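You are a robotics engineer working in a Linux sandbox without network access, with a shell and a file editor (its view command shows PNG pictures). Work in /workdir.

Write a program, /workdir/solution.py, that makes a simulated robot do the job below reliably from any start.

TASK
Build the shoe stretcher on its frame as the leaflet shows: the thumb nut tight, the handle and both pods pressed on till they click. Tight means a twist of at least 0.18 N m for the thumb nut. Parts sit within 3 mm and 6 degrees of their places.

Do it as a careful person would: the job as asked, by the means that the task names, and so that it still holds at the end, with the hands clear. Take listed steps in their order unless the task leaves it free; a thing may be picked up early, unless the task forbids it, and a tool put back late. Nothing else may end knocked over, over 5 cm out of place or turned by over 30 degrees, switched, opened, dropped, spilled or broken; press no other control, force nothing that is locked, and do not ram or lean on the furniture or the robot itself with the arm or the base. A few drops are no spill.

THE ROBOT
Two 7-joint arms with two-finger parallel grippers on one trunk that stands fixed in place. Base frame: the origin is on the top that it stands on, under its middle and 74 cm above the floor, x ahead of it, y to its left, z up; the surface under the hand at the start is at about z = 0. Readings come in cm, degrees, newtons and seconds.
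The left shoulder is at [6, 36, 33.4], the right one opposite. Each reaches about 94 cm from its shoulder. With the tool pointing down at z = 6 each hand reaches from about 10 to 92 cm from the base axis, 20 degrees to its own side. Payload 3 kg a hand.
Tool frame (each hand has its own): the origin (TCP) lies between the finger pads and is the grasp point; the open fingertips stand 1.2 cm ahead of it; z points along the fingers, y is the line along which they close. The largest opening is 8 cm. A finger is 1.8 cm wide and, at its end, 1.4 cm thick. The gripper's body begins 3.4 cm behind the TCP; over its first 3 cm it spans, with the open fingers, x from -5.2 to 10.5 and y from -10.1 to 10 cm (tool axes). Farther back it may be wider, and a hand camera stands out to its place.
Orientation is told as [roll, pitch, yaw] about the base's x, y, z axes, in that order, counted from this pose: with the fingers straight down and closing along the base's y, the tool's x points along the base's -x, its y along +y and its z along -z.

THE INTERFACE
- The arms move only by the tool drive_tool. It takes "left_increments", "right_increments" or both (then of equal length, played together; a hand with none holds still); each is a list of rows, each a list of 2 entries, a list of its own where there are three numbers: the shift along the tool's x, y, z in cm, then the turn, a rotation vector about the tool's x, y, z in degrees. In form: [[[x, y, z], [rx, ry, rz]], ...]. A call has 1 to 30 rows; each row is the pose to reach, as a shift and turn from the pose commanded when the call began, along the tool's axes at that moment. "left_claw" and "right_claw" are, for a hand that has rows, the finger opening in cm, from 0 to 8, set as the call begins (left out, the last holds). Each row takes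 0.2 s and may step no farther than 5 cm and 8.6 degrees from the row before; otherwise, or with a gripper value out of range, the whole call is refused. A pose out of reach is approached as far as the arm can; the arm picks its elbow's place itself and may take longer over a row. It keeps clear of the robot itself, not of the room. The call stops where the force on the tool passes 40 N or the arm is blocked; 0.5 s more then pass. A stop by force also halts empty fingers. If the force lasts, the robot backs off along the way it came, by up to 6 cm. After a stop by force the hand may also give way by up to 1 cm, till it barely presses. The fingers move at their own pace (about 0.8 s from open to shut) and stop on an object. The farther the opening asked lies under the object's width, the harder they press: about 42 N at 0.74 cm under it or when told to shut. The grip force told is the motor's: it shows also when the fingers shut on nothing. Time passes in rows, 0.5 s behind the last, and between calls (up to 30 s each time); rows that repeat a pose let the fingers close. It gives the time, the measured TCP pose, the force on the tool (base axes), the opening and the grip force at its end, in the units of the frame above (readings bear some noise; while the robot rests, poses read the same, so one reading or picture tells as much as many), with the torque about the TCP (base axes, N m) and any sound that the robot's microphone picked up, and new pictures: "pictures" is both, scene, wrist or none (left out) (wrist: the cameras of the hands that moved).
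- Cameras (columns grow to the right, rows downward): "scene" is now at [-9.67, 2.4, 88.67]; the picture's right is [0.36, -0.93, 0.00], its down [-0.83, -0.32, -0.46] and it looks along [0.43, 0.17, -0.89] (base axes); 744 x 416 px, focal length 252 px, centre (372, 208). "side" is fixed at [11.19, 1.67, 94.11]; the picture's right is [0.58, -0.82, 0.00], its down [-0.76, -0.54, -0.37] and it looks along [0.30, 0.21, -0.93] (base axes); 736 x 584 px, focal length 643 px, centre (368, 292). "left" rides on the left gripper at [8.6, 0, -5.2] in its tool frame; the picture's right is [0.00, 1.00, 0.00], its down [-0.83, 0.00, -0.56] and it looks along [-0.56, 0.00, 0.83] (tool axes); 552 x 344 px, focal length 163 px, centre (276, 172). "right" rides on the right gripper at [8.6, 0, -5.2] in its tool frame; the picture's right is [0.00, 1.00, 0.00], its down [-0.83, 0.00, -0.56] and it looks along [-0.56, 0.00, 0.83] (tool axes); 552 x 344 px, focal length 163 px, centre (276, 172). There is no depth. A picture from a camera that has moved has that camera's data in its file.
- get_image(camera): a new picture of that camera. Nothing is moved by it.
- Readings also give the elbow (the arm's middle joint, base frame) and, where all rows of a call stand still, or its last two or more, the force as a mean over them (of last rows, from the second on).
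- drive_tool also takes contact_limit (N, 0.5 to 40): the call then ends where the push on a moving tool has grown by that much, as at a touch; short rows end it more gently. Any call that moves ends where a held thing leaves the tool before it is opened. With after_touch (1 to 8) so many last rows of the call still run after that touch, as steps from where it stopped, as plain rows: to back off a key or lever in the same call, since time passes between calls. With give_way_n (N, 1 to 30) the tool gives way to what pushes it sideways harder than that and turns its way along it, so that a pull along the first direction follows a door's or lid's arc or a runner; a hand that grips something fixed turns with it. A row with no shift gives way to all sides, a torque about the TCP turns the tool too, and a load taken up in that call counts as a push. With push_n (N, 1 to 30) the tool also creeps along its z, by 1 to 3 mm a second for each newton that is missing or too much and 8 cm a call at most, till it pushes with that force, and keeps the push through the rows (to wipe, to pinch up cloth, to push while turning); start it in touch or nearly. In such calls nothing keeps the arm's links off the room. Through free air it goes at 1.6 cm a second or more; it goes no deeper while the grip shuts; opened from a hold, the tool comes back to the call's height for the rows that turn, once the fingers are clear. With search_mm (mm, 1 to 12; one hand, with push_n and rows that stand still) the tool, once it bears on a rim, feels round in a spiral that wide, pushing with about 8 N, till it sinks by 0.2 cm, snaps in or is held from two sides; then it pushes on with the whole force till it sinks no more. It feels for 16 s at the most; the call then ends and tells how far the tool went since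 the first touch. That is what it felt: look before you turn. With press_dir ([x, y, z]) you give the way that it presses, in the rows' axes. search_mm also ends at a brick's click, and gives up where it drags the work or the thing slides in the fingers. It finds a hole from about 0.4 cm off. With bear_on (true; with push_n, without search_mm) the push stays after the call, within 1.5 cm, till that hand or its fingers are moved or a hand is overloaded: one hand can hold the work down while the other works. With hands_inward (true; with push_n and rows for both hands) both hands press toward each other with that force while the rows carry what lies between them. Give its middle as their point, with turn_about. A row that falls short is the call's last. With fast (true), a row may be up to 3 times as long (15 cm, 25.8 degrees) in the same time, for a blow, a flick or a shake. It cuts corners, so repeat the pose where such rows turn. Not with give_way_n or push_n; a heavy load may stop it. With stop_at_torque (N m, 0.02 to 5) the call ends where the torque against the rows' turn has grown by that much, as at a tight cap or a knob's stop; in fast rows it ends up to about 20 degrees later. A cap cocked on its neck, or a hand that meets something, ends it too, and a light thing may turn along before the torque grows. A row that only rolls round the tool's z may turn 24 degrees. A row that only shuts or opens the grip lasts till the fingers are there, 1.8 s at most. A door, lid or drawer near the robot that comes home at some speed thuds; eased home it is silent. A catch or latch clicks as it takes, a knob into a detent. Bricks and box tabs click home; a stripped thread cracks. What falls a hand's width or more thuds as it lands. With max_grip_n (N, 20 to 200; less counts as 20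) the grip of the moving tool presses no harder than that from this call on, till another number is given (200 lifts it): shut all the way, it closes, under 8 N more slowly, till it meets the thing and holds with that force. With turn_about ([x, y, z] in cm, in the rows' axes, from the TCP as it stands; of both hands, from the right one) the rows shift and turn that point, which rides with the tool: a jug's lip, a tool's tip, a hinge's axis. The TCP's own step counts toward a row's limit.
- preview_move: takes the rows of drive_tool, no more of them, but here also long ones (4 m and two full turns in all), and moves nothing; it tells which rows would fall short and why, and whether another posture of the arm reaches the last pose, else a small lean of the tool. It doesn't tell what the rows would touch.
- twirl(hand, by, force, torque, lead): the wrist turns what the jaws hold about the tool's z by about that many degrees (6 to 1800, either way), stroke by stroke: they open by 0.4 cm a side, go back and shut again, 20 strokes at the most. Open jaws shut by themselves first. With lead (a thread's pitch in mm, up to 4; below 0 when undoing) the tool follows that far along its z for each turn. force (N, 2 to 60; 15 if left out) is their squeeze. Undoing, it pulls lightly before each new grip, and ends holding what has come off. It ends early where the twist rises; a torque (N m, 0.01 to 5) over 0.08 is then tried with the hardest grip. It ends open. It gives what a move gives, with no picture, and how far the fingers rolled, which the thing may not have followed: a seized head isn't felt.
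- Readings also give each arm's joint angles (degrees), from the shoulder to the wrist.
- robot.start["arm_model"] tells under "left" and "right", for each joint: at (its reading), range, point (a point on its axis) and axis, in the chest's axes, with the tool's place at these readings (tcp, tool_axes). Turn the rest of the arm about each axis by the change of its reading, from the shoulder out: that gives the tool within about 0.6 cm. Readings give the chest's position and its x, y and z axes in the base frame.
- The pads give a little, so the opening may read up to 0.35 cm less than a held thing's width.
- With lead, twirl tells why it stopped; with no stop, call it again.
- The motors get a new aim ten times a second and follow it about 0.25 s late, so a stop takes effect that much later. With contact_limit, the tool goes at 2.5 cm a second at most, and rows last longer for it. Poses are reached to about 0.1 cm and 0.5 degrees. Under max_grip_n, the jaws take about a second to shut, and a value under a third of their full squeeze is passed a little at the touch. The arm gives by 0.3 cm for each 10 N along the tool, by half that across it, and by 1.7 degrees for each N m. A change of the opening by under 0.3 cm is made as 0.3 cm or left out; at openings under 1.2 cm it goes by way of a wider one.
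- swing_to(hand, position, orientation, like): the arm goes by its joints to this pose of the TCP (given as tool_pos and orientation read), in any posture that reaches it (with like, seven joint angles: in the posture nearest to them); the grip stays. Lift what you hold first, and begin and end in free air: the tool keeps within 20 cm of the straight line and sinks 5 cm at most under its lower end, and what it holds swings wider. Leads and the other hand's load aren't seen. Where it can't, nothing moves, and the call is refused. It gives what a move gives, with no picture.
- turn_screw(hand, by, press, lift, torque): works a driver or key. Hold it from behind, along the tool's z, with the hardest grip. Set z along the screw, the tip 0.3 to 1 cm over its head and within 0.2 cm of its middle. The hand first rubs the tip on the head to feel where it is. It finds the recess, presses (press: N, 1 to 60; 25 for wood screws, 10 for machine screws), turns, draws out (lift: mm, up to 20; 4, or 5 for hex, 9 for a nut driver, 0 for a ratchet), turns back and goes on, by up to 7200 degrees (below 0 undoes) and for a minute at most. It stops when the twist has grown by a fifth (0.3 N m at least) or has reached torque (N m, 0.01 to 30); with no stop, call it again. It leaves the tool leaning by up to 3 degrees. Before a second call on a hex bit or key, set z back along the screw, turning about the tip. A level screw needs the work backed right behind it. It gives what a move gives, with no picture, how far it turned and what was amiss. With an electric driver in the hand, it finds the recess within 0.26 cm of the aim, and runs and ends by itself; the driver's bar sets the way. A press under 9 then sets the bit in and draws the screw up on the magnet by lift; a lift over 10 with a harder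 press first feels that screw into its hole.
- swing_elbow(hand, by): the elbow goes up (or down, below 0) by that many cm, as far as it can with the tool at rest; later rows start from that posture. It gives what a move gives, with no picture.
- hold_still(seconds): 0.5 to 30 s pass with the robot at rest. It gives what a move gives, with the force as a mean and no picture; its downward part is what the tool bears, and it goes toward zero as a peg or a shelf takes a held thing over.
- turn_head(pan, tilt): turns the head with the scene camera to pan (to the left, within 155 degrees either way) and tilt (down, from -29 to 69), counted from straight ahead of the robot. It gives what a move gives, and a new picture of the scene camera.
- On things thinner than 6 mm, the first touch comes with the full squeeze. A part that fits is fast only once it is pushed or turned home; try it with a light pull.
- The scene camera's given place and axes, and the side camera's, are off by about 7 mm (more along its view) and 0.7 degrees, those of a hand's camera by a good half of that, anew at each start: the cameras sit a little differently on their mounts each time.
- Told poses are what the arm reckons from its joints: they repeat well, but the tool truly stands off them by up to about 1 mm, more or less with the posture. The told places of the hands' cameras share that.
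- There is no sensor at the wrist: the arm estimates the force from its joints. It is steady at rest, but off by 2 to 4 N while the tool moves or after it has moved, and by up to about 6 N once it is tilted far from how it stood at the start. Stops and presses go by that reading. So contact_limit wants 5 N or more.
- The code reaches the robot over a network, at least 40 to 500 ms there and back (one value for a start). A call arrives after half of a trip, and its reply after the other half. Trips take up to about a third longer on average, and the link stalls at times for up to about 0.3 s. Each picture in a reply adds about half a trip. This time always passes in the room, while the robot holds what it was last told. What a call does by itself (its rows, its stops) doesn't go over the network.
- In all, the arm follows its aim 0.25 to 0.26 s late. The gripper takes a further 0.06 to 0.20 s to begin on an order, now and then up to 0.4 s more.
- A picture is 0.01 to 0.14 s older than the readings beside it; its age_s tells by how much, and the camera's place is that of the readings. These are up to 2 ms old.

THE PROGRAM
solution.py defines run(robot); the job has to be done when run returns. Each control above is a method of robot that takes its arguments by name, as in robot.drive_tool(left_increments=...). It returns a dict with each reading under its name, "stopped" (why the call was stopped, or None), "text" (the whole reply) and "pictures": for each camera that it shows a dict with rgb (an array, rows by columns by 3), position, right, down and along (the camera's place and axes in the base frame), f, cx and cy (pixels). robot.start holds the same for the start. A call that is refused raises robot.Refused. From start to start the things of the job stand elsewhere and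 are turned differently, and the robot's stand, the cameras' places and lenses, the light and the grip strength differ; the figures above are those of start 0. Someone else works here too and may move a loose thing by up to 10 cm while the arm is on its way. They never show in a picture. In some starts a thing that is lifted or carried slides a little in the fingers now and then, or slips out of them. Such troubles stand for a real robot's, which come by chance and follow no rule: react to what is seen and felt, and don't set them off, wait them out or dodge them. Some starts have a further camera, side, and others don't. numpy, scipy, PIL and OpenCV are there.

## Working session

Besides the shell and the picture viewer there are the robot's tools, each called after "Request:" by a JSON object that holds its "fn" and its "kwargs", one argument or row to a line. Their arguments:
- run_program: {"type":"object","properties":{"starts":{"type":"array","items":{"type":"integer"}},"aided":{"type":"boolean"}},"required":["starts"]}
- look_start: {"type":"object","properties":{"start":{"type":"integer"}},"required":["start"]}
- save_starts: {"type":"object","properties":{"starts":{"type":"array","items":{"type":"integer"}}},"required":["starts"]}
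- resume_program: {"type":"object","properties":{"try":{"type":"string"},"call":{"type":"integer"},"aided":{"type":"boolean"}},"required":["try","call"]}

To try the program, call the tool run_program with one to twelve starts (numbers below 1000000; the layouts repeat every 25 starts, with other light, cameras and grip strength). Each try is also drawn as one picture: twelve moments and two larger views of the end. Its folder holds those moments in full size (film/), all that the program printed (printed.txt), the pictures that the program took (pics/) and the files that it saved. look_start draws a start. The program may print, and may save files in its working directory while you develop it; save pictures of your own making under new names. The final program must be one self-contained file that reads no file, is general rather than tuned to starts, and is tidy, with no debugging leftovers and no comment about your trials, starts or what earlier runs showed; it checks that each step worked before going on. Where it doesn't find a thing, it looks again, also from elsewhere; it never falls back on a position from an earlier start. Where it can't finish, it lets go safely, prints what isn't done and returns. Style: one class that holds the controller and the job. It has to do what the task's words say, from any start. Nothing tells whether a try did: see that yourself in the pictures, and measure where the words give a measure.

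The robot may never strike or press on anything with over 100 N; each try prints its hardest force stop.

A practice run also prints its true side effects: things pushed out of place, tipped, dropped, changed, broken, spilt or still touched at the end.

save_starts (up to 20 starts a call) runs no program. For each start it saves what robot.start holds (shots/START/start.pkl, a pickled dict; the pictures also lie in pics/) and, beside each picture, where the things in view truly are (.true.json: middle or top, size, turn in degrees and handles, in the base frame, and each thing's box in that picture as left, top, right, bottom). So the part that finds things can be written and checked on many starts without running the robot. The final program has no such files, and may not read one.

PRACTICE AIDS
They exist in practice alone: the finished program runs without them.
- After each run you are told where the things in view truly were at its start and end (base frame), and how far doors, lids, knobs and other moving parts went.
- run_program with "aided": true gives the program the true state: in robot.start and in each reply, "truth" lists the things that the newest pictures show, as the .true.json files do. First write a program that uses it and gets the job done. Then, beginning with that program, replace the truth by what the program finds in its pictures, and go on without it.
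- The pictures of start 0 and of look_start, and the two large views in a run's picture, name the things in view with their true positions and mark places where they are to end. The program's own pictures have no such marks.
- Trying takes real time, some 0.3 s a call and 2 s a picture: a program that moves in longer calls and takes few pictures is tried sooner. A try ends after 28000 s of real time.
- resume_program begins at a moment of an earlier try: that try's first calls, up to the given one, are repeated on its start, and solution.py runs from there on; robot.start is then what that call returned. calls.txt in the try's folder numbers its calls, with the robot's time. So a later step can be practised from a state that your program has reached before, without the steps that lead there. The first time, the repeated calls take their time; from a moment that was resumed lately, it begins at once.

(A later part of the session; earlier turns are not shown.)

```bash
cd /workdir && ls && wc -l src/*.py
```

```text
__pycache__
dev
mk.sh
pics
runs
shots
solution.py
src
start0
t_truth.py
   84 src/a_math.py
  171 src/b_shapes.py
   72 src/c_arm.py
  296 src/d_vision.py
   81 src/e_parts.py
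  259 src/f_plan.py
   88 src/g_see.py
  384 src/h_job.py
 1435 total
```

```bash
cd /workdir && cat src/a_math.py src/b_shapes.py src/c_arm.py
```

```text
"""Builds the shoe stretcher on its frame with two arms and their hand cameras.

Lengths are in cm, angles in degrees. A pose is a 4 x 4 matrix. Every part is a small mesh; it is
found and measured by matching the edges of that mesh with the pictures.
"""
from contextlib import suppress
from itertools import product
from types import SimpleNamespace as Record

import cv2
import numpy as np
from numpy.linalg import inv, norm
from scipy.spatial.transform import Rotation


# ---------------------------------------------------------------- poses

def unit(v):
    return v / (norm(v, axis=-1, keepdims=True) + 1e-12)


def pose(shift=(0, 0, 0), roll=0, pitch=0, yaw=0):
    T = np.eye(4)
    T[:3, :3] = Rotation.from_euler("xyz", [roll, pitch, yaw], degrees=True).as_matrix()
    T[:3, 3] = shift
    return T


def nudge(step):
    """The pose of a shift and a rotation vector."""
    T = np.eye(4)
    T[:3, :3] = Rotation.from_rotvec(step[3:], degrees=True).as_matrix()
    T[:3, 3] = step[:3]
    return T


def step_of(T):
    return np.r_[T[:3, 3], Rotation.from_matrix(T[:3, :3]).as_rotvec(degrees=True)]


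def apart(A, B):
    """Distance and angle between two poses."""
    step = step_of(inv(A) @ B)
    return norm(step[:3]), norm(step[3:])


def carry(T, points):
    """Points moved by a pose, or by each of a row of poses."""
    shift = T[:3, 3] if T.ndim == 2 else T[:, None, :3, 3]
    return np.asarray(points, float) @ T[..., :3, :3].swapaxes(-1, -2) + shift


def shifted(T, shift):
    T = T.copy()
    T[:3, 3] += shift
    return T


def raised(T, height):
    return shifted(T, (0, 0, height))


def at_height(T, z):
    return raised(T, z - T[2, 3])


def heading(T):
    return np.degrees(np.arctan2(T[1, 0], T[0, 0]))


def line(A, B, cm, degrees):
    """Poses from A (left out) to B in even steps no longer than those given."""
    step = step_of(inv(A) @ B)
    count = int(np.ceil(max(norm(step[:3]) / cm, norm(step[3:]) / degrees, 1e-3)))
    return [A @ nudge(step * (i + 1) / count) for i in range(count)]


DOWN = np.diag([-1.0, 1, -1, 1])
FLIP = np.diag([-1.0, -1, 1, 1])


def tool_pose(position, roll=0, pitch=0, yaw=0):
    return pose(position, roll, pitch, yaw) @ DOWN



# ---------------------------------------------------------------- meshes

def lathe(profile, at=(0, 0, 0), sides=16):
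    """Rings round z from pairs of radius and height."""
    angle = np.arange(sides) * 2 * np.pi / sides
    return np.array([np.c_[r * np.cos(angle), r * np.sin(angle), np.full(sides, z)] for r, z in profile]) + at


def along_x(rings):
    return rings[..., [2, 0, 1]]


def prism(outline, low, high):
    return np.array([np.c_[outline, np.full(len(outline), z)] for z in (low, high)], float)


def box(x0, x1, y0, y1, z0, z1):
    return prism([(x0, y0), (x1, y0), (x1, y1), (x0, y1)], z0, z1)


def mirrored(xs, ys):
    return np.r_[np.c_[xs, ys], np.c_[xs, np.negative(ys)][::-1]]


def rim(x, y, z, radius, slope=(0, 0)):
    """The mouth of a hole that opens upward."""
    ring = lathe([(radius, 0)])[0]
    ring[:, 2] = ring[:, :2] @ slope
    return ring + (x, y, z)


def faces(rings):
    """Triangles of a closed stack of rings, and its edges, each with its ends and the normals on both sides."""
    ends = [np.broadcast_to(ring.mean(0), ring.shape)[None] for ring in (rings[0], rings[-1])]
    grid = np.concatenate([ends[0], rings, ends[1]])
    turn = np.roll(grid, -1, 1)
    area = np.cross(turn[1:] - grid[:-1], grid[1:] - turn[:-1])
    out = 1 if (area * grid[1:]).sum() > 0 else -1
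    normal = out * unit(area)
    triangles = [np.stack(corners[::out], 2).reshape(-1, 3, 3)
                 for corners in ((grid[:-1], turn[:-1], turn[1:]), (grid[:-1], turn[1:], grid[1:]))]
    edges = [np.stack(edge, 2).reshape(-1, 4, 3)
             for edge in ((grid[1:-1], turn[1:-1], normal[:-1], normal[1:]),
                          (grid[1:-2], grid[2:-1], normal[1:-1], np.roll(normal, 1, 1)[1:-1]))]
    return np.concatenate(triangles), np.concatenate(edges)


def edge_samples(edges, is_rim, spacing):
    """Points along edges, with the planes on both sides and how squarely both must face an eye to show a crease."""
    length = norm(edges[:, 1] - edges[:, 0], axis=1)
    count = np.ceil(length / spacing - 1e-3).astype(int)
    share = np.concatenate([(np.arange(n) + 0.5) / n for n in count if n])[:, None]
    start, end, left, right = np.repeat(edges, count, 0).transpose(1, 0, 2)
    point, is_rim = start + share * (end - start), np.repeat(is_rim, count)
    planes = [np.float32(np.c_[normal, -(normal * point).sum(1)].T) for normal in (left, right)]
    return Record(point=point, tangent=unit(end - start), length=np.repeat(length / np.maximum(count, 1), count),
                  left=planes[0], right=planes[1], is_rim=is_rim,
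                  least=np.float32(np.select([is_rim, (left * right).sum(1) < 0.55], [0.3, 0.1], 9)))


def skin(triangles, spacing):
    """Points spread evenly over triangles, and their normals."""
    area = np.cross(triangles[:, 1] - triangles[:, 0], triangles[:, 2] - triangles[:, 0])
    total = np.cumsum(norm(area, axis=1)) / 2
    which = np.searchsorted(total, np.arange(spacing ** 2 / 2, total[-1], spacing ** 2))
    a, b = np.outer([0.7548776662, 0.5698402910], np.arange(len(which))) % 1
    a, b = np.where(a + b > 1, [1 - a, 1 - b], [a, b])
    return np.einsum("in,nij->nj", [1 - a - b, a, b], triangles[which]), unit(area[which])


def mesh(painted, rims=(), bulk=()):
    """A thing made of solids, listed by paint. Bulk hides things and is in the way, but is not matched."""
    solids = [(paint, *faces(rings)) for paint, group in painted.items() for rings in group]
    edges = [solid[2] for solid in solids]
    plain = sum(map(len, edges))
    for ring in rims:
        turn = np.roll(ring, -1, 0)
        normal = np.broadcast_to(unit(np.cross(ring - ring.mean(0), turn - ring).sum(0)), ring.shape)
        edges.append(np.stack([ring, turn, normal, normal], 1))
    edges = np.concatenate(edges)
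    is_rim = np.arange(len(edges)) >= plain
    triangles = np.concatenate([solid[1] for solid in solids] + [faces(rings)[0] for rings in bulk])
    triangles = triangles[norm(np.cross(*np.diff(triangles, axis=1).transpose(1, 0, 2)), axis=1) > 1e-6]
    low, high = triangles.min((0, 1)), triangles.max((0, 1))
    size = norm(high - low)
    coats = {paint: skin(np.concatenate([s[1] for s in solids if s[0] == paint]), 0.3 * size ** 0.55) for paint in painted}
    fine = edge_samples(edges, is_rim, 0.35)
    return Record(triangles=triangles, fine=fine, coarse=edge_samples(edges, is_rim, 0.5 + size / 16), coats=coats,
                  cloud=np.r_[skin(triangles, 0.16)[0], fine.point], hull=np.r_[skin(triangles, 0.7)[0], fine.point[fine.least < 1]],
                  centre=(low + high) / 2, half=(high - low) / 2, radius=size / 2)


# ---------------------------------------------------------------- the things of the job

def toe_half(side, socket):
    """x runs toward the toe, y from the inner face."""
    xs = np.array([-7, -5.8, -4.28, -3, -1.7, -0.8, 0.3, 1.8, 3.2, 4.5, 5.6, 6.4, 7])
    heights = [4.42, 4.41, 4.41, 4.41, 4.4, 3.96, 3.51, 3.11, 2.79, 2.54, 2.37, 2.12, 1.67]
    widths = [2.1, 2.19, 2.68, 3.14, 3.63, 3.78, 3.78, 3.68, 3.45, 2.91, 2.27, 1.54, 0.56]
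    setbacks = [0, 0, 0, 0.13, 0.27, 0.34, 0.37, 0.36, 0.33, 0.23, 0.11, 0, 0]
    powers = 2 / np.interp(xs, [-7, -4.5, -1.7, 2, 7], [8, 5.9, 2.5, 2.64, 2.94])
    chamfers = np.interp(xs, [-7, -4.28], [0.71, 0])
    angle = np.linspace(0, np.pi / 2, 9)
    rings = []
    for x, height, width, setback, power, inner in zip(xs, heights, widths, setbacks, powers, chamfers):
        y = inner + setback + (width - inner - setback) * np.abs(np.cos(angle)) ** power
        rings.append(np.c_[np.full(10, x), side * np.r_[inner, y], np.r_[0, height * np.sin(angle) ** power]])
    rims = [rim(-4.44, side * 1.17, 4.41, 0.31), rim(4.16, side * 0.88, 2.57, 0.31, (-0.18, -0.14 * side)),
            rim(*socket, 0.265)]
    return mesh({"wood": [np.array(rings)]}, rims)


def heel_block():
    bottom = mirrored([2.83, 0.98, -0.52, -1.66, -2.41, -2.69], [2.81, 2.83, 2.7, 2.18, 1.36, 0.42])
    top = mirrored([2.85, 1.11, -0.27, -1.3, -1.88, -2.16], [2.32, 2.4, 2.3, 1.89, 1.25, 0.48])
    body = np.array([np.c_[bottom, np.zeros(12)], np.c_[top, np.full(12, 4.4)]])
    slot = np.array([(2.84, -0.5, 0), (2.84, 0.5, 0), (2.84, 0.5, 2.9), (2.84, -0.5, 2.9)])
    return mesh({"wood": [body]}, [rim(0.05, y, 4.4, 0.32) for y in (-1.3, 1.3)] + [slot])


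def stretcher_frame():
    """x runs toward the toe; the origin lies on the table under the middle of the plate."""
    def pin(x, y, top, radius=0.275):
        return lathe([(radius, 1.4), (radius, top - 0.2), (0.1, top)], (x, y, 0), 12)

    steel = [box(-11.55, 11.55, -2.08, 2.08, 1.1, 1.4), pin(4.12, 0, 6.9, 0.29)]
    tray = [box(-12.8, 12.8, -3.3, 3.3, 0, 1)]
    for side in (-1, 1):
        steel += [pin(-7.28, 1.3 * side, 5.6), pin(1.92, 1.6 * side, 6.3), pin(10.5, 1.3 * side, 3.1)]
        tray += [box(-10.65, 10.65, 2.15 * side, 3.3 * side, 1, 1.38), box(11.6 * side, 12.8 * side, -2.95, 2.95, 1, 1.38)]
    for x in (-11.18, -2.27):
        prong = np.array([(0.45, 3.4), (1.09, 3.4), (1.09, 4.8), (0.69, 4.8), (0.45, 4.35)])
        steel += [box(x - 0.3, x + 0.3, -1.09, 1.09, 1.4, 3.4)]
        steel += [along_x(prism(prong * (side, 1), x - 0.3, x + 0.3)) for side in (-1, 1)]
    return mesh({"steel": steel}, bulk=tray)


def cone_spindle():
    shaft = [(0.24, -8.35), (0.39, -8.1), (0.39, 3.55), (0.79, 3.55), (0.79, 3.85), (0.39, 3.85),
             (0.39, 4.67), (0.79, 4.67), (0.79, 5), (0.39, 5), (0.39, 5.5)]
    return mesh({"steel": [along_x(lathe(shaft))], "brass": [along_x(lathe([(0.94, 5.5), (0.98, 5.76), (0.29, 8.45)]))]})


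def round_part(paint, profile, bores=(), bulk=()):
    """x runs the way that the part is pushed on. Bores: pairs of radius and x."""
    rims = [along_x(rim(0, 0, x, radius))[::int(np.sign(x))] for radius, x in bores]
    return mesh({paint: [along_x(lathe(profile, sides=20))]}, rims, bulk)


POD = [(0.15, -1.14), (0.46, -1.05), (0.68, -0.86), (0.8, -0.57), (0.79, 0.27), (0.25, 0.27), (0.25, 1), (0.13, 1.16)]
SOCKETS = {"white pod": (0.97, 2.08, 2.72), "blue pod": (1.96, -2.08, 2.42)}
SHAPES = {
    "frame": stretcher_frame(),
    "left half": toe_half(1, SOCKETS["white pod"]),
    "right half": toe_half(-1, SOCKETS["blue pod"]),
    "spindle": cone_spindle(),
    "heel": heel_block(),
    "yoke": mesh({"steel": [prism(mirrored([-1.91, -0.52, 1.93], [2.24, 2.26, 0.69]), -0.15, 0.15)]},
                 [rim(-1.14, 1.6, 0.15, 0.325), rim(-1.14, -1.6, 0.15, 0.325), rim(1.06, 0, 0.15, 0.34)]),
    "nut": round_part("brass", [(1.28, -0.7), (1.26, 0.28)], [(0.3, -0.7)], [along_x(lathe([(0.7, 0.28), (0.7, 0.7)]))]),
    "wheel": round_part("red", [(1.92, -0.7), (1.92, 0.7)], [(0.45, -0.7), (0.45, 0.7)]),
    "handle": round_part("black", [(0.5, -2.31), (0.92, -2.16), (1.15, -1.98), (1.23, -1.75), (1.23, 2.33)], [(0.41, 2.33)]),
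    "white pod": round_part("white", POD),
    "blue pod": round_part("blue", POD),
    "rest": mesh({"wood": [box(-16.7, 9.4, -2.6, 2.6, 0, 0.4), box(-14.5, -12.1, -1.6, 1.6, 0.4, 2.1)]
                  + [box(*span, -0.8, 0.8, 0.4, 2.3) for span in ((-6.6, -5.6), (1.9, 2.9), (6.4, 7.2))]}),
    "board": mesh({"wood": [box(-8.9, 16.1, -3, 3, 0, 0.4), box(-7.5, -5.3, -1.3, 1.3, 0.4, 2), box(-1, 0.6, -0.8, 0.8, 0.4, 1.6)]
                   + [lathe([(0.7, 0.4), (0.7, 2.1)], (x, 0, 0)) for x in (9.6, 14.2)]}),
}

# ---------------------------------------------------------------- arm kinematics

COLUMN_RADII = np.array([9.6, 9.6, 6.7, 5.3, 8.1, 8.3, 9.6, 9.6, 8, 14])
LIMB_RADII = np.array([6, 5.5, 4, 2.9, 4.9, 7.2, 5, 5, 4.5, 4.2, 4.2, 1.8, 3, 3])


def arm_of(start, hand):
    """An arm's joints in the base frame, and the told mount of its camera."""
    model, chest = start["arm_model"][hand], start["chest position"]
    tool = pose(np.add(model["tcp"], chest))
    tool[:3, :3] = Rotation.from_matrix(np.transpose(model["tool_axes"])).as_matrix()
    axis, point = unit(np.array(model["axis"], float)), np.add(model["point"], chest)
    cross = np.cross(np.eye(3), axis[:, None])
    low, high = np.transpose(model["range"])
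    mount = inv(tool_pose(start[f"{hand}_tool_pos"], *start[f"{hand}_orientation"])) @ camera_pose(start["pictures"][hand])
    return Record(hand=hand, at=np.array(model["at"]), low=low, high=high, axis=axis, cross=cross, square=cross @ cross,
                  point=point, base=point[0, :2], tool=tool, told_mount=mount, mount=mount)


def forward(arm, joints):
    """Tool poses, joint points and joint axes for rows of joint angles."""
    angle = np.radians(joints - arm.at)[..., None, None]
    turns = np.eye(3) + np.sin(angle) * arm.cross + (1 - np.cos(angle)) * arm.square
    R, t = np.tile(np.eye(3), (len(joints), 1, 1)), np.zeros((len(joints), 3))
    points, axes = [], []
    for i in range(7):
        points.append(R @ arm.point[i] + t)
        axes.append(R @ arm.axis[i])
        R = R @ turns[:, i]
        t = points[-1] - R @ arm.point[i]
    tool = np.tile(np.eye(4), (len(joints), 1, 1))
    tool[:, :3, :3], tool[:, :3, 3] = R @ arm.tool[:3, :3], R @ arm.tool[:3, 3] + t
    return tool, np.stack(points, 1), np.stack(axes, 1)


def inverse(arm, goal, joints, rounds):
    """Moves rows of joint angles by least steps toward a tool pose; tells which of them got there."""
    low, high = arm.low + 1.5, arm.high - 1.5
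    for remaining in range(rounds, -1, -1):
        tool, points, axes = forward(arm, joints)
        turn = Rotation.from_matrix(goal[:3, :3] @ tool[:, :3, :3].transpose(0, 2, 1)).as_rotvec()
        error = np.c_[goal[:3, 3] - tool[:, :3, 3], 20 * turn]
        there = norm(error, axis=1) < 0.15
        if there.all() or not remaining:
            return joints, there
        J = np.concatenate([np.cross(axes, tool[:, None, :3, 3] - points), 20 * axes], 2)
        J = J * np.where((joints <= low) | (joints >= high), 0.2, 1)[..., None]
        move = np.degrees(J @ np.linalg.solve(J.transpose(0, 2, 1) @ J + np.eye(6), error[..., None]))[..., 0]
        move *= np.minimum(1, 30 / (np.abs(move).max(1, keepdims=True) + 1e-9))
        joints = np.clip(joints + move, low, high)


def arm_balls(arm, joints):
    """Centres of the balls that fill both arms' columns (COLUMN_RADII) and this arm's forearm and hand (LIMB_RADII)."""
    tool, point, axis = forward(arm, joints)
    shoulder, wrist = point[:, 1], point[:, 5]
    column = [shoulder - (0, 0, h) for h in (27, 21, 15, 9)] + [shoulder + s * axis[:, 1] for s in (-6, 6)]
    column += [shoulder * (1, -1, 1) - (0, 0, h) for h in (27, 21, 15, 0)]
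    limb = [wrist + back * axis[:, 4] - aside * axis[:, 5] for back, aside in ((28, 0), (22, 0), (15, 5), (8, 6.6), (0, 7), (0, 0))]
    hand = [(0, 0, -24), (0, 0, -19), (0, 0, -14), (0, -7, -6.5), (0, 7, -6.5), (8, 0, -6), (0, -3.5, -1), (0, 3.5, -1)]
    return np.stack(column, 1), np.concatenate([np.stack(limb, 1), carry(tool, hand)], 1)


def postures(arm, tool):
    """Different sets of joint angles that reach a tool pose."""
    x, y, _ = tool[:3, 3] - arm.point[0]
    bearing = np.degrees(np.arctan2(y, x))
    wrists = ((0, 60), (-70, 25), (70, 25))
    seeds = [(swing - bearing, 15, -swing, 130, *wrist, roll) for swing, wrist, roll in product(range(-70, 71, 35), wrists, (-160, -45, 70))]
    joints, there = inverse(arm, tool, np.clip(seeds, arm.low, arm.high), 14)
    return joints[there & ((np.abs(joints[:, 4]) < 100) | (joints[:, 5] > 15))]
```

```bash
cd /workdir && cat src/d_vision.py src/e_parts.py
```

```text
# ---------------------------------------------------------------- pictures

PALM_ROW = 286
NOTHING = np.zeros((0, 3, 3))

# Ranges of brightness, warmth (red against blue) and purple (both against green), as logarithms against the table top.
PAINTS = {
    "wood": [(-2, 2), (0.07, 0.42), (-0.12, 0.08)],
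    "steel": [(-0.9, 2), (-0.6, -0.17), (0, 0.25)],
    "white": [(-0.35, 2), (-0.5, -0.12), (0, 0.2)],
    "black": [(-3, -0.05), (-0.7, -0.2), (0.02, 0.28)],
    "brass": [(-2, 2), (0.2, 1.5), (-1, -0.14)],
    "blue": [(-2, 2), (-2, -0.62), (0.1, 0.6)],
    "red": [(-3, 1), (0.1, 2), (0.4, 2)],
}


def camera_pose(picture):
    T = pose(picture["position"])
    T[:3, :3] = Rotation.from_matrix(np.transpose([picture[k] for k in ("right", "down", "along")])).as_matrix()
    return T


def project(view, points):
    local = (points - view.camera[:3, 3]) @ view.camera[:3, :3]
    return view.centre + view.f * local[..., :2] / np.maximum(local[..., 2:], 1)


def sample(image, pixels, method=cv2.INTER_LINEAR):
    """Values at any array of pixels; zero outside of the picture."""
    flat = pixels.reshape(-1, 2).astype(np.float32)
    rows = np.resize(flat, (len(flat) // 256 + 1, 256, 2))
    values = cv2.remap(image, rows, None, method).reshape(-1, *image.shape[2:])
    return values[:len(flat)].reshape(pixels.shape[:-1] + image.shape[2:])


def fingers(opening):
    """The two fingers as solids in the tool frame."""
    levels = ((1.15, 0.9, 0, 1.6), (-0.6, 0.95, 0, 1.7), (-2.4, 1.1, 0.7, 2.9), (-3.4, 1.1, 0.7, 2.9))
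    return [np.array([box(-x, x, side * (opening / 2 + inner), side * (opening / 2 + outer), z, z)[0]
                      for z, x, inner, outer in levels]) for side in (-1, 1)]


def tints(image):
    red, green, blue = cv2.split(np.log(cv2.GaussianBlur(image, (0, 0), 0.8) + 12))
    light = (red + green + blue) / 3
    tint = cv2.merge([light, red - blue + 0.12 * light, red + blue - 2 * green])
    middle = tint[:215:4, 60:-60:4].reshape(-1, 3)
    low, high = np.percentile(middle[:, 1], [40, 80])
    return tint - np.median(middle[(middle[:, 1] >= low) & (middle[:, 1] <= high)], 0)


def ridges(tint):
    """For each pixel, how clearly an edge runs near it, as a vector of the doubled angle of its normal."""
    dx, dy = (cv2.Sobel(tint, -1, *order, scale=1 / 8) * np.float32([1, 1.5, 1.5]) for order in ((1, 0), (0, 1)))
    doubled = np.dstack([(dx * dx - dy * dy).sum(2), (2 * dx * dy).sum(2)])
    return cv2.GaussianBlur(doubled / (norm(doubled, axis=2, keepdims=True) + 0.04 ** 2), (0, 0), 1.3)


def paint_map(view, paint):
    """For each pixel, how well it fits a paint and whether it is free. Washed-out pixels tell nothing about the pale paints."""
    if paint not in view.paints:
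        low, high = np.float32(PAINTS[paint]).T
        inside = np.minimum(view.tint - low, high - view.tint) / np.float32([0.5, 0.1, 0.08])
        fits = np.clip(inside + 0.5, 0, 1).prod(2)
        if paint not in ("black", "blue", "red"):
            fits = np.maximum(fits, np.clip((view.image.max(2) - 238) / 25, 0, 0.5))
        view.paints[paint] = np.dstack([fits * view.free, view.free])
    return view.paints[paint]


def make_view(picture, tool, opening, mount):
    image = picture["rgb"].astype(np.float32)
    solids = [carry(tool, rings) for rings in fingers(opening)]
    view = Record(image=image, tint=tints(image), paints={}, tool=tool, camera=tool @ mount, f=picture["f"],
                  centre=np.array([picture["cx"], picture["cy"]]) - 0.5,
                  fingers=np.concatenate([faces(rings)[0] for rings in solids]))
    free = np.zeros(image.shape[:2], np.uint8)
    free[:PALM_ROW] = 1
    for rings in solids:
        cv2.fillConvexPoly(free, cv2.convexHull(project(view, rings.reshape(-1, 3)).astype(np.int32)), 0)
    view.free = cv2.erode(free, np.ones((5, 5), np.uint8)).astype(np.float32)
    view.ridges = np.dstack([ridges(view.tint) * view.free[..., None], view.free])
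    return view


def worth(view, points):
    """How much a picture tells about points: nothing where they are covered or far off."""
    distance = norm(points - view.camera[:3, 3], axis=-1)
    return sample(view.free, project(view, points)) * np.clip((58 - distance) / 40, 0, 1) ** 2


# ---------------------------------------------------------------- measuring a pose

def drawn(edges, eye):
    """Which edge samples show as an outline or a crease, from one eye or from rows of them (the thing's axes)."""
    eye = np.float32(np.insert(eye, 3, 1, axis=-1) / norm(eye - edges.point.mean(0), axis=-1, keepdims=True))
    left, right = eye @ edges.left, eye @ edges.right
    return (left * right < 0) | (np.minimum(left, right) > edges.least)


def hidden(eye, points, triangles, slack):
    """Which points lie more than slack behind a triangle."""
    corners = (triangles - eye).astype(np.float32)
    normal = np.cross(corners[:, 1] - corners[:, 0], corners[:, 2] - corners[:, 0])
    depth = (normal * corners[:, 0]).sum(1)
    corners, normal, depth = corners[depth < 0], normal[depth < 0], depth[depth < 0]
    ray = points - eye
    ray = (ray * (1 - slack / norm(ray, axis=1))[:, None]).astype(np.float32)
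    hit = ray @ normal.T < depth
    for i in range(3):
        hit &= ray @ np.cross(corners[:, i], corners[:, i - 2]).T < 0
    return hit.any(1)


def edge_near(view, pixels, normal, reach):
    """How far along the normals the likeliest edges lie, and their contrast."""
    steps = np.arange(-reach - 1, reach + 1.01, 0.5)
    beside = normal[:, ::-1] * (1, -1) * np.array([-0.8, 0, 0.8])[:, None, None]
    profile = sample(view.image, (pixels + beside)[:, :, None] + steps[:, None] * normal[:, None], cv2.INTER_CUBIC).mean(0)
    change = profile[:, 2:] - profile[:, :-2]
    slope = np.sqrt((change ** 2).mean(2) + 4 * change.var(2))
    peak = (slope[:, 1:-1] >= slope[:, :-2]) & (slope[:, 1:-1] > slope[:, 2:])
    merit = peak * np.sqrt(slope[:, 1:-1]) * np.exp(-0.5 * (steps[2:-2] / (0.8 * reach)) ** 2)
    best, rows = merit.argmax(1), np.arange(len(pixels))
    before, top, after = (slope[rows, best + k] for k in range(3))
    offset = steps[best + 2] + 0.5 * np.clip(0.5 * (before - after) / (before - 2 * top + after - 1e-9), -0.5, 0.5)
    return offset, peak.any(1) * top / (profile.mean((1, 2)) + 25)


def match(shape, T, view, covers, reach):
    """Pairs a thing's edges with those of a picture; reach is in cm at the thing."""
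    edges, eye = shape.fine, view.camera[:3, 3]
    index = np.flatnonzero(drawn(edges, carry(inv(T), eye)))
    points = carry(T, edges.point[index])
    pixels = project(view, points)
    depth = (points - eye) @ view.camera[:3, 2]
    tangent = (project(view, points + 0.05 * edges.tangent[index] @ T[:3, :3].T) - pixels) / 0.05
    length = norm(tangent, axis=1) * edges.length[index]
    keep = (pixels > 5).all(1) & (pixels < (view.image.shape[1] - 6, PALM_ROW)).all(1) & (depth > 2) & (length > 0.3)
    keep[keep] = ~hidden(eye, points[keep], carry(T, shape.triangles), np.where(edges.is_rim[index[keep]], 1.3, 0.25))
    corners = project(view, covers)
    covers = covers[(corners.max(1) > pixels.min(0, initial=999)).all(1) & (corners.min(1) < pixels.max(0, initial=0)).all(1)]
    keep[keep] = ~hidden(eye, points[keep], np.concatenate([view.fingers, covers]), 0.15)
    points, pixels, depth, normal = points[keep], pixels[keep], depth[keep], unit(tangent[keep])[:, ::-1] * (1, -1)
    span = np.round(np.clip(reach * view.f / max(norm(carry(T, shape.centre) - eye), 8), 1.5, 14))
    offset, contrast = edge_near(view, pixels, normal, span)
    slope = np.c_[view.f * normal, -(normal * (pixels - view.centre)).sum(1)] / depth[:, None]
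    return Record(points=points, pixels=pixels, slope=slope @ view.camera[:3, :3].T, offset=offset,
                  length=np.minimum(length[keep], 4) / 4, sure=np.minimum(contrast / 0.09, 1) ** 2,
                  tolerance=np.full(len(offset), span / 4))


def joined(matches):
    return Record(**{key: np.concatenate([vars(m)[key] for m in matches]) for key in vars(matches[0])})


def rates(found, frame):
    """Pixels that matched edges move for each cm and degree of a step in the given frame."""
    slope = found.slope @ frame[:3, :3]
    return np.c_[slope, np.radians(np.cross(carry(inv(frame), found.points), slope))]


def best_step(J, found, pull, spread):
    """Robust least squares with a prior that lies at pull."""
    step = np.zeros(len(spread))
    for power in (1, 1, 1, 2, 2, 2):
        weight = found.length * found.sure / (1 + ((found.offset - J @ step) / found.tolerance) ** 2) ** power
        step = np.linalg.solve((J.T * weight) @ J + np.diag(spread ** -2.0), (J.T * weight) @ found.offset + pull / spread ** 2)
    return step


def correction(things, views, spread, reaches, pivot):
    """The motion that fits things (shape, pose, covers) to the pictures. Spread: its likely size in the axes of the pivot."""
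    total = np.eye(4)
    for reach in reaches:
        motion = pivot @ total @ inv(pivot)
        found = joined([match(shape, motion @ T, view, covers, reach) for (shape, T, covers), view in product(things, views)])
        total = nudge(best_step(rates(found, pivot), found, -step_of(total), np.array(spread, float))) @ total
    return pivot @ total @ inv(pivot)


def refine(shape, T, views, covers, spread, reaches, pivot=None):
    pivot = pose(carry(T, shape.centre)) if pivot is None else pivot
    return correction([(shape, T, covers)], views, spread, reaches, pivot) @ T


def support(shape, T, views, covers):
    """The share of a thing's edges that the pictures bear out."""
    found = joined([match(shape, T, view, covers, 0.3) for view in views])
    return (found.length * found.sure * np.exp(-found.offset ** 2 / 2)).sum() / (found.length.sum() + 1)


def adjust(frame, views, mount, told, reaches):
    """Fits the frame's pose and the camera's mount together; also tells how well they fit."""
    level = at_height(pose(frame[:3, 3], yaw=heading(frame)), 0)
    for reach in (*reaches, None):
        for view in views:
            view.camera = view.tool @ mount
        if reach is None:
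            return support(SHAPES["frame"], frame, views, NOTHING), frame, mount
        matches = [match(SHAPES["frame"], frame, view, NOTHING, reach) for view in views]
        found = joined(matches)
        J = np.c_[rates(found, frame), -np.concatenate([rates(m, view.camera) for m, view in zip(matches, views)])]
        step = best_step(J, found, np.r_[step_of(inv(frame) @ level), step_of(inv(mount) @ told)],
                         np.array([3, 3, 0.02, 0.1, 0.1, 10, 0.4, 0.4, 0.6, 0.4, 0.4, 0.4]))
        frame, mount = frame @ nudge(step[:6]), mount @ nudge(step[6:])


def calibrate(frame, views, told):
    """The fit, the frame's pose and the camera's true mount, from pictures of the frame from several sides."""
    near = sorted(views, key=lambda view: norm(view.tool[:3, 3] - frame[:3, 3]))[:3]
    fits = [adjust(frame @ pose((u, v, 0)), near, told, told, (0.8, 0.6, 0.4, 0.3, 0.2))
            for u, v in product((-0.55, 0, 0.55), repeat=2)]
    _, frame, mount = max(fits, key=lambda fit: fit[0])
    return adjust(frame, views, mount, told, (0.4, 0.3, 0.2, 0.2, 0.15, 0.15))


# ---------------------------------------------------------------- finding a thing

def likeness(shape, poses, views):
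    """How well the three best pictures of each of many poses show a thing there: shares for its edges and its paint."""
    edges = shape.coarse
    weights = np.array([worth(view, poses[:, :3, :3] @ shape.centre + poses[:, :3, 3]) for view in views])
    weights *= weights >= np.sort(weights, 0)[-3:][0]
    sums = np.zeros((2 + 2 * len(shape.coats), len(poses)))
    for view, weight in zip(views, weights):
        rows = np.flatnonzero(weight)
        seen = (inv(view.camera) @ poses[rows])[:, :3].astype(np.float32)
        eye = -np.einsum("nji,nj->ni", seen[..., :3], seen[..., 3])

        def pixels(points, shown):
            points = np.c_[points, np.ones(len(points))].astype(np.float32)
            x, y, z = ((seen[:, axis] @ points.T).ravel()[shown] for axis in range(3))
            return np.stack([x, y], 1) * (view.f / np.maximum(z, 1))[:, None] + np.float32(view.centre)

        def add(slot, shown, count, values):
            sums[slot, rows] += weight[rows] * np.bincount(shown // count, values, len(rows))

        shown, count = np.flatnonzero(drawn(edges, eye)), len(edges.point)
        at = pixels(edges.point, shown)
        x, y = (pixels(edges.point + edges.tangent * edges.length[:, None] / 10, shown) - at).T
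        length = np.hypot(x, y) + 1e-6
        across, diagonal, free = sample(view.ridges, at).T
        add(0, shown, count, ((y * y - x * x) * across - 2 * x * y * diagonal) / length)
        add(1, shown, count, length * free)
        for k, (paint, (points, normals)) in enumerate(shape.coats.items(), 1):
            shown = np.flatnonzero(unit(eye - shape.centre) @ normals.T > 0.3)
            for slot, values in enumerate(sample(paint_map(view, paint), pixels(points, shown)).T):
                add(2 * k + slot, shown, len(points), values)
    shares = sums[::2] / (sums[1::2] + 0.1 * sums[1::2].max(1, keepdims=True) + 1e-6)
    return shares[0], shares[1:].mean(0)


def turned_about(poses, point, turns, shifts):
    """Rows of poses, each turned about a point of the thing and shifted, both in the base frame's axes."""
    moved = poses.copy()
    moved[:, :3, :3] = Rotation.from_rotvec(turns, degrees=True).as_matrix() @ poses[:, :3, :3]
    moved[:, :3, 3] += (poses[:, :3, :3] - moved[:, :3, :3]) @ point + shifts
    return moved


def leaders(poses, merit, count, cell):
    """The best poses, no two of them alike."""
    order = np.argsort(-merit)
    keys = np.round(np.c_[poses[:, :3, 3] / cell, 1.5 * poses[:, :3, 0]][order])
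    return order[np.sort(np.unique(keys, axis=0, return_index=True)[1])[:count]]


def guesses(shape, stances, views, area, loose, rng):
    """Likely poses of a thing that stands in an area (two corners) as in one of the stances, give or take loose."""
    paint, (points, _) = list(shape.coats.items())[-1]
    core, around = points.mean(0), (int(6 * np.ptp(points, axis=0).max()) | 1,) * 2
    spots = np.mgrid[area[0][0]:area[1][0]:0.4, area[0][1]:area[1][1]:0.4].transpose(1, 2, 0)
    heights = np.round(stances[:, 2, :3] @ core + stances[:, 2, 3], 0 if len(stances) > 9 else 1)
    poses = []
    for height in np.unique(heights):
        places = np.insert(spots, 2, height, axis=2)
        weights = [worth(view, places) for view in views]
        heat = sum(w * sample(paint_map(view, paint), project(view, places))[..., 0] for w, view in zip(weights, views))
        heat /= sum(weights) + 0.05
        heat = np.maximum(heat - cv2.blur(heat, around), 0.02).ravel() ** 3
        count = int(3000 * np.mean(heights == height) * (1 + loose)) + 1
        chosen = rng.choice(stances[heights == height], count)
        shifts = rng.choice(places.reshape(-1, 3), count, p=heat / heat.sum()) - chosen[:, :3, :3] @ core - chosen[:, :3, 3]
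        poses.append(turned_about(chosen, core, np.outer(rng.uniform(-180, 180, count), (0, 0, 1)), shifts * (1, 1, 0)))
    poses = np.concatenate(poses)
    for scale in (1, 0.7, 0.5, 0.35, 0.25):
        best = leaders(poses, sum(likeness(shape, poses, views)), int(90 * scale ** 2 * (1 + loose)), 1.5)
        kept = np.repeat(poses[best], int(12 / scale), 0)
        noise = scale * rng.normal(size=(len(kept), 6)) * rng.uniform(0, 1.3, (len(kept), 1))
        turns = noise[:, 3:] * (loose, loose, 1) * np.minimum(90 / shape.radius, 40)
        poses = turned_about(kept, core, turns, noise[:, :3] * (1, 1, loose) * (0.4 + 0.06 * shape.radius))
    return poses[leaders(poses, sum(likeness(shape, poses, views)), 4, 1.5)]

# ---------------------------------------------------------------- how the parts are held and where they go

def grips(point, width, slack, yaw=0, leans=(0,), rolls=(0,), cost=0, firm=True, proud=0):
    """Tool poses in a part's axes, with the camera on either side; a leaning tool keeps its lowest corner as high.

    Only a firm grip serves for mounting. With the part on its seat, the fingers may reach by proud into the assembly.
    """
    found = []
    for lean, roll, flip in product(leans, rolls, (np.eye(4), FLIP)):
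        lift = 0.9 * np.sin(np.radians(abs(lean))) - 1.2 * (1 - np.cos(np.radians(lean)))
        tool = pose(np.add(point, (0, 0, lift)), yaw=yaw) @ pose(roll=roll) @ pose(pitch=lean) @ DOWN @ flip
        found.append(Record(tool=tool, width=width, opening=min(width + slack, 8), firm=firm, proud=proud,
                            cost=cost + abs(lean) / 12 + abs(roll) / 8))
    return found


def spins(step, ends=(0,)):
    return [pose(roll=roll, yaw=yaw) for roll in range(0, 360, step) for yaw in ends]


def part(seat, gates, grips, stances, alike=(np.eye(4),), way=(0, 0, -1), drop=0):
    """Seat and way are in the frame's axes. Gates: how far before its seat the part meets a pin or a rim.

    A part with a drop is let go that far over its seat and slides down its pins.
    """
    return Record(seat=seat, gates=gates, run_in=gates[0] + GATE_GAP, grips=grips, stances=np.array(stances),
                  alike=np.array(alike), way=np.array(way, float), drop=drop)


GATE_GAP = 0.4
LEANS = (0, -15, 15, -30, 30, -45, 45)
UPRIGHT = [np.eye(4)]


def half_part(side, firm_from, drop):
    holds = []
    for x, y, z, width in ((-3.6, 1.5, 2.9, 3), (0.2, 1.9, 2.5, 3.5), (2.8, 1.75, 2.35, 3.25)):
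        holds += grips((x, side * y, z), width, 2, leans=LEANS[:3], firm=x > firm_from, proud=0.1)
        holds += grips((x, side * y, z - 0.2), width, 2, leans=LEANS[3:], firm=False, cost=1)
    return part(pose((6.36, side * 0.42, 1.4)), (4.9, 1.7), holds, UPRIGHT, drop=drop)


def pod_part(name, side):
    holds = grips((-1.15, 0, 0.55), 1.5, 1.3, leans=(-12, -16), cost=-1, proud=0.5)
    holds += grips((-0.3, 0, 0.58), 1.5, 1.1, leans=LEANS, firm=False)
    for yaw in (30, 60, 90, 120, 150):
        holds += grips((-0.15, 0, 0.58), 2, 1.1, yaw, LEANS, cost=3, firm=False)
    seat = pose(np.add((6.36, side * 0.42, 1.67), SOCKETS[name]), pitch=90)
    return part(seat, (0.9,), holds, [pose((0, 0, 0.8))], spins(10))


NUT_ON_TABLE = pose((0, 0, 0.7), pitch=90)
NUT_GRIPS = grips((0, 0, 1.5), 2.4, 1.2) + grips((0, 0, 1.4), 2.4, 1.0, leans=LEANS, cost=0.5, firm=False)
SPINDLE_GRIPS = (grips((0.6, 0, 0.62), 0.7, 1.8, proud=3) + grips((4.3, 0, 0.95), 1.5, 1.4, leans=LEANS, cost=1)
                 + [grip for x in (0.3, -2.6, -4.3, -7.5) for grip in grips((x, 0, 0.62), 0.7, 1.6, leans=LEANS, cost=1 - x / 2)])

PARTS = {
    "left half": half_part(1, 0, 0),
    "right half": half_part(-1, 2, 2.2),
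    "spindle": part(pose((-6.53, 0, 3.8)), (1.8,), SPINDLE_GRIPS,
                    [pose((0, 0, 2.65)), pose((0, 0, 0.75), pitch=-2.4)], spins(15)),
    "heel": part(pose((-7.33, 0, 1.4)), (4.2,),
                 grips((1.2, 0, 3.2), 5.3, 2.2, leans=LEANS[:5]) + grips((1.2, 0, 4.2), 5.1, 2.2, leans=LEANS[:5], cost=1)
                 + grips((0.3, 0, 4.2), 5.1, 2.2, 90, LEANS[:5], cost=1, firm=False), UPRIGHT),
    "yoke": part(pose((3.06, 0, 5.95)), (1.1,),
                 grips((-1.2, 0, 0.8), 4.5, 1.5, leans=LEANS[:3], proud=0.3) + grips((0, 0, 0.85), 3.8, 0.9, 90, cost=1, proud=0.4)
                 + grips((-1.2, 0, 0.45), 4.5, 1.2, leans=LEANS[:3], rolls=(-10, 10), firm=False),
                 [pose((0, 0, 1.75)), pose((0, 0, 0.15))]),
    "nut": part(pose((4.12, 0, 6.8), pitch=90), (0.8,),
                [Record(**{**vars(grip), "tool": inv(NUT_ON_TABLE) @ grip.tool}) for grip in NUT_GRIPS], [NUT_ON_TABLE], spins(15)),
    "wheel": part(pose((-12.38, 0, 3.8)), (3.2,), grips((0, 0, 0.5), 3.7, 1.5, leans=LEANS[:3]),
                  [pose((0, 0, 3.4)), pose((0, 0, 1.92))], spins(15, (0, 180)), (1, 0, 0)),
    "handle": part(pose((-15.8, 0, 3.8)), (1.5,),
                   grips((-0.6, 0, 0.82), 2.3, 1.4, leans=LEANS) + grips((-1.85, 0, 0.3), 2.3, 1.4, leans=LEANS, cost=0.5)
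                   + grips((0, 0, 0.82), 4.6, 1.2, 90, LEANS, firm=False),
                   [pose((0, 0, 2.58)), pose((0, 0, 1.23))], spins(10), (1, 0, 0)),
    "white pod": pod_part("white pod", 1),
    "blue pod": pod_part("blue pod", -1),
}
ORDER = list(PARTS)
```

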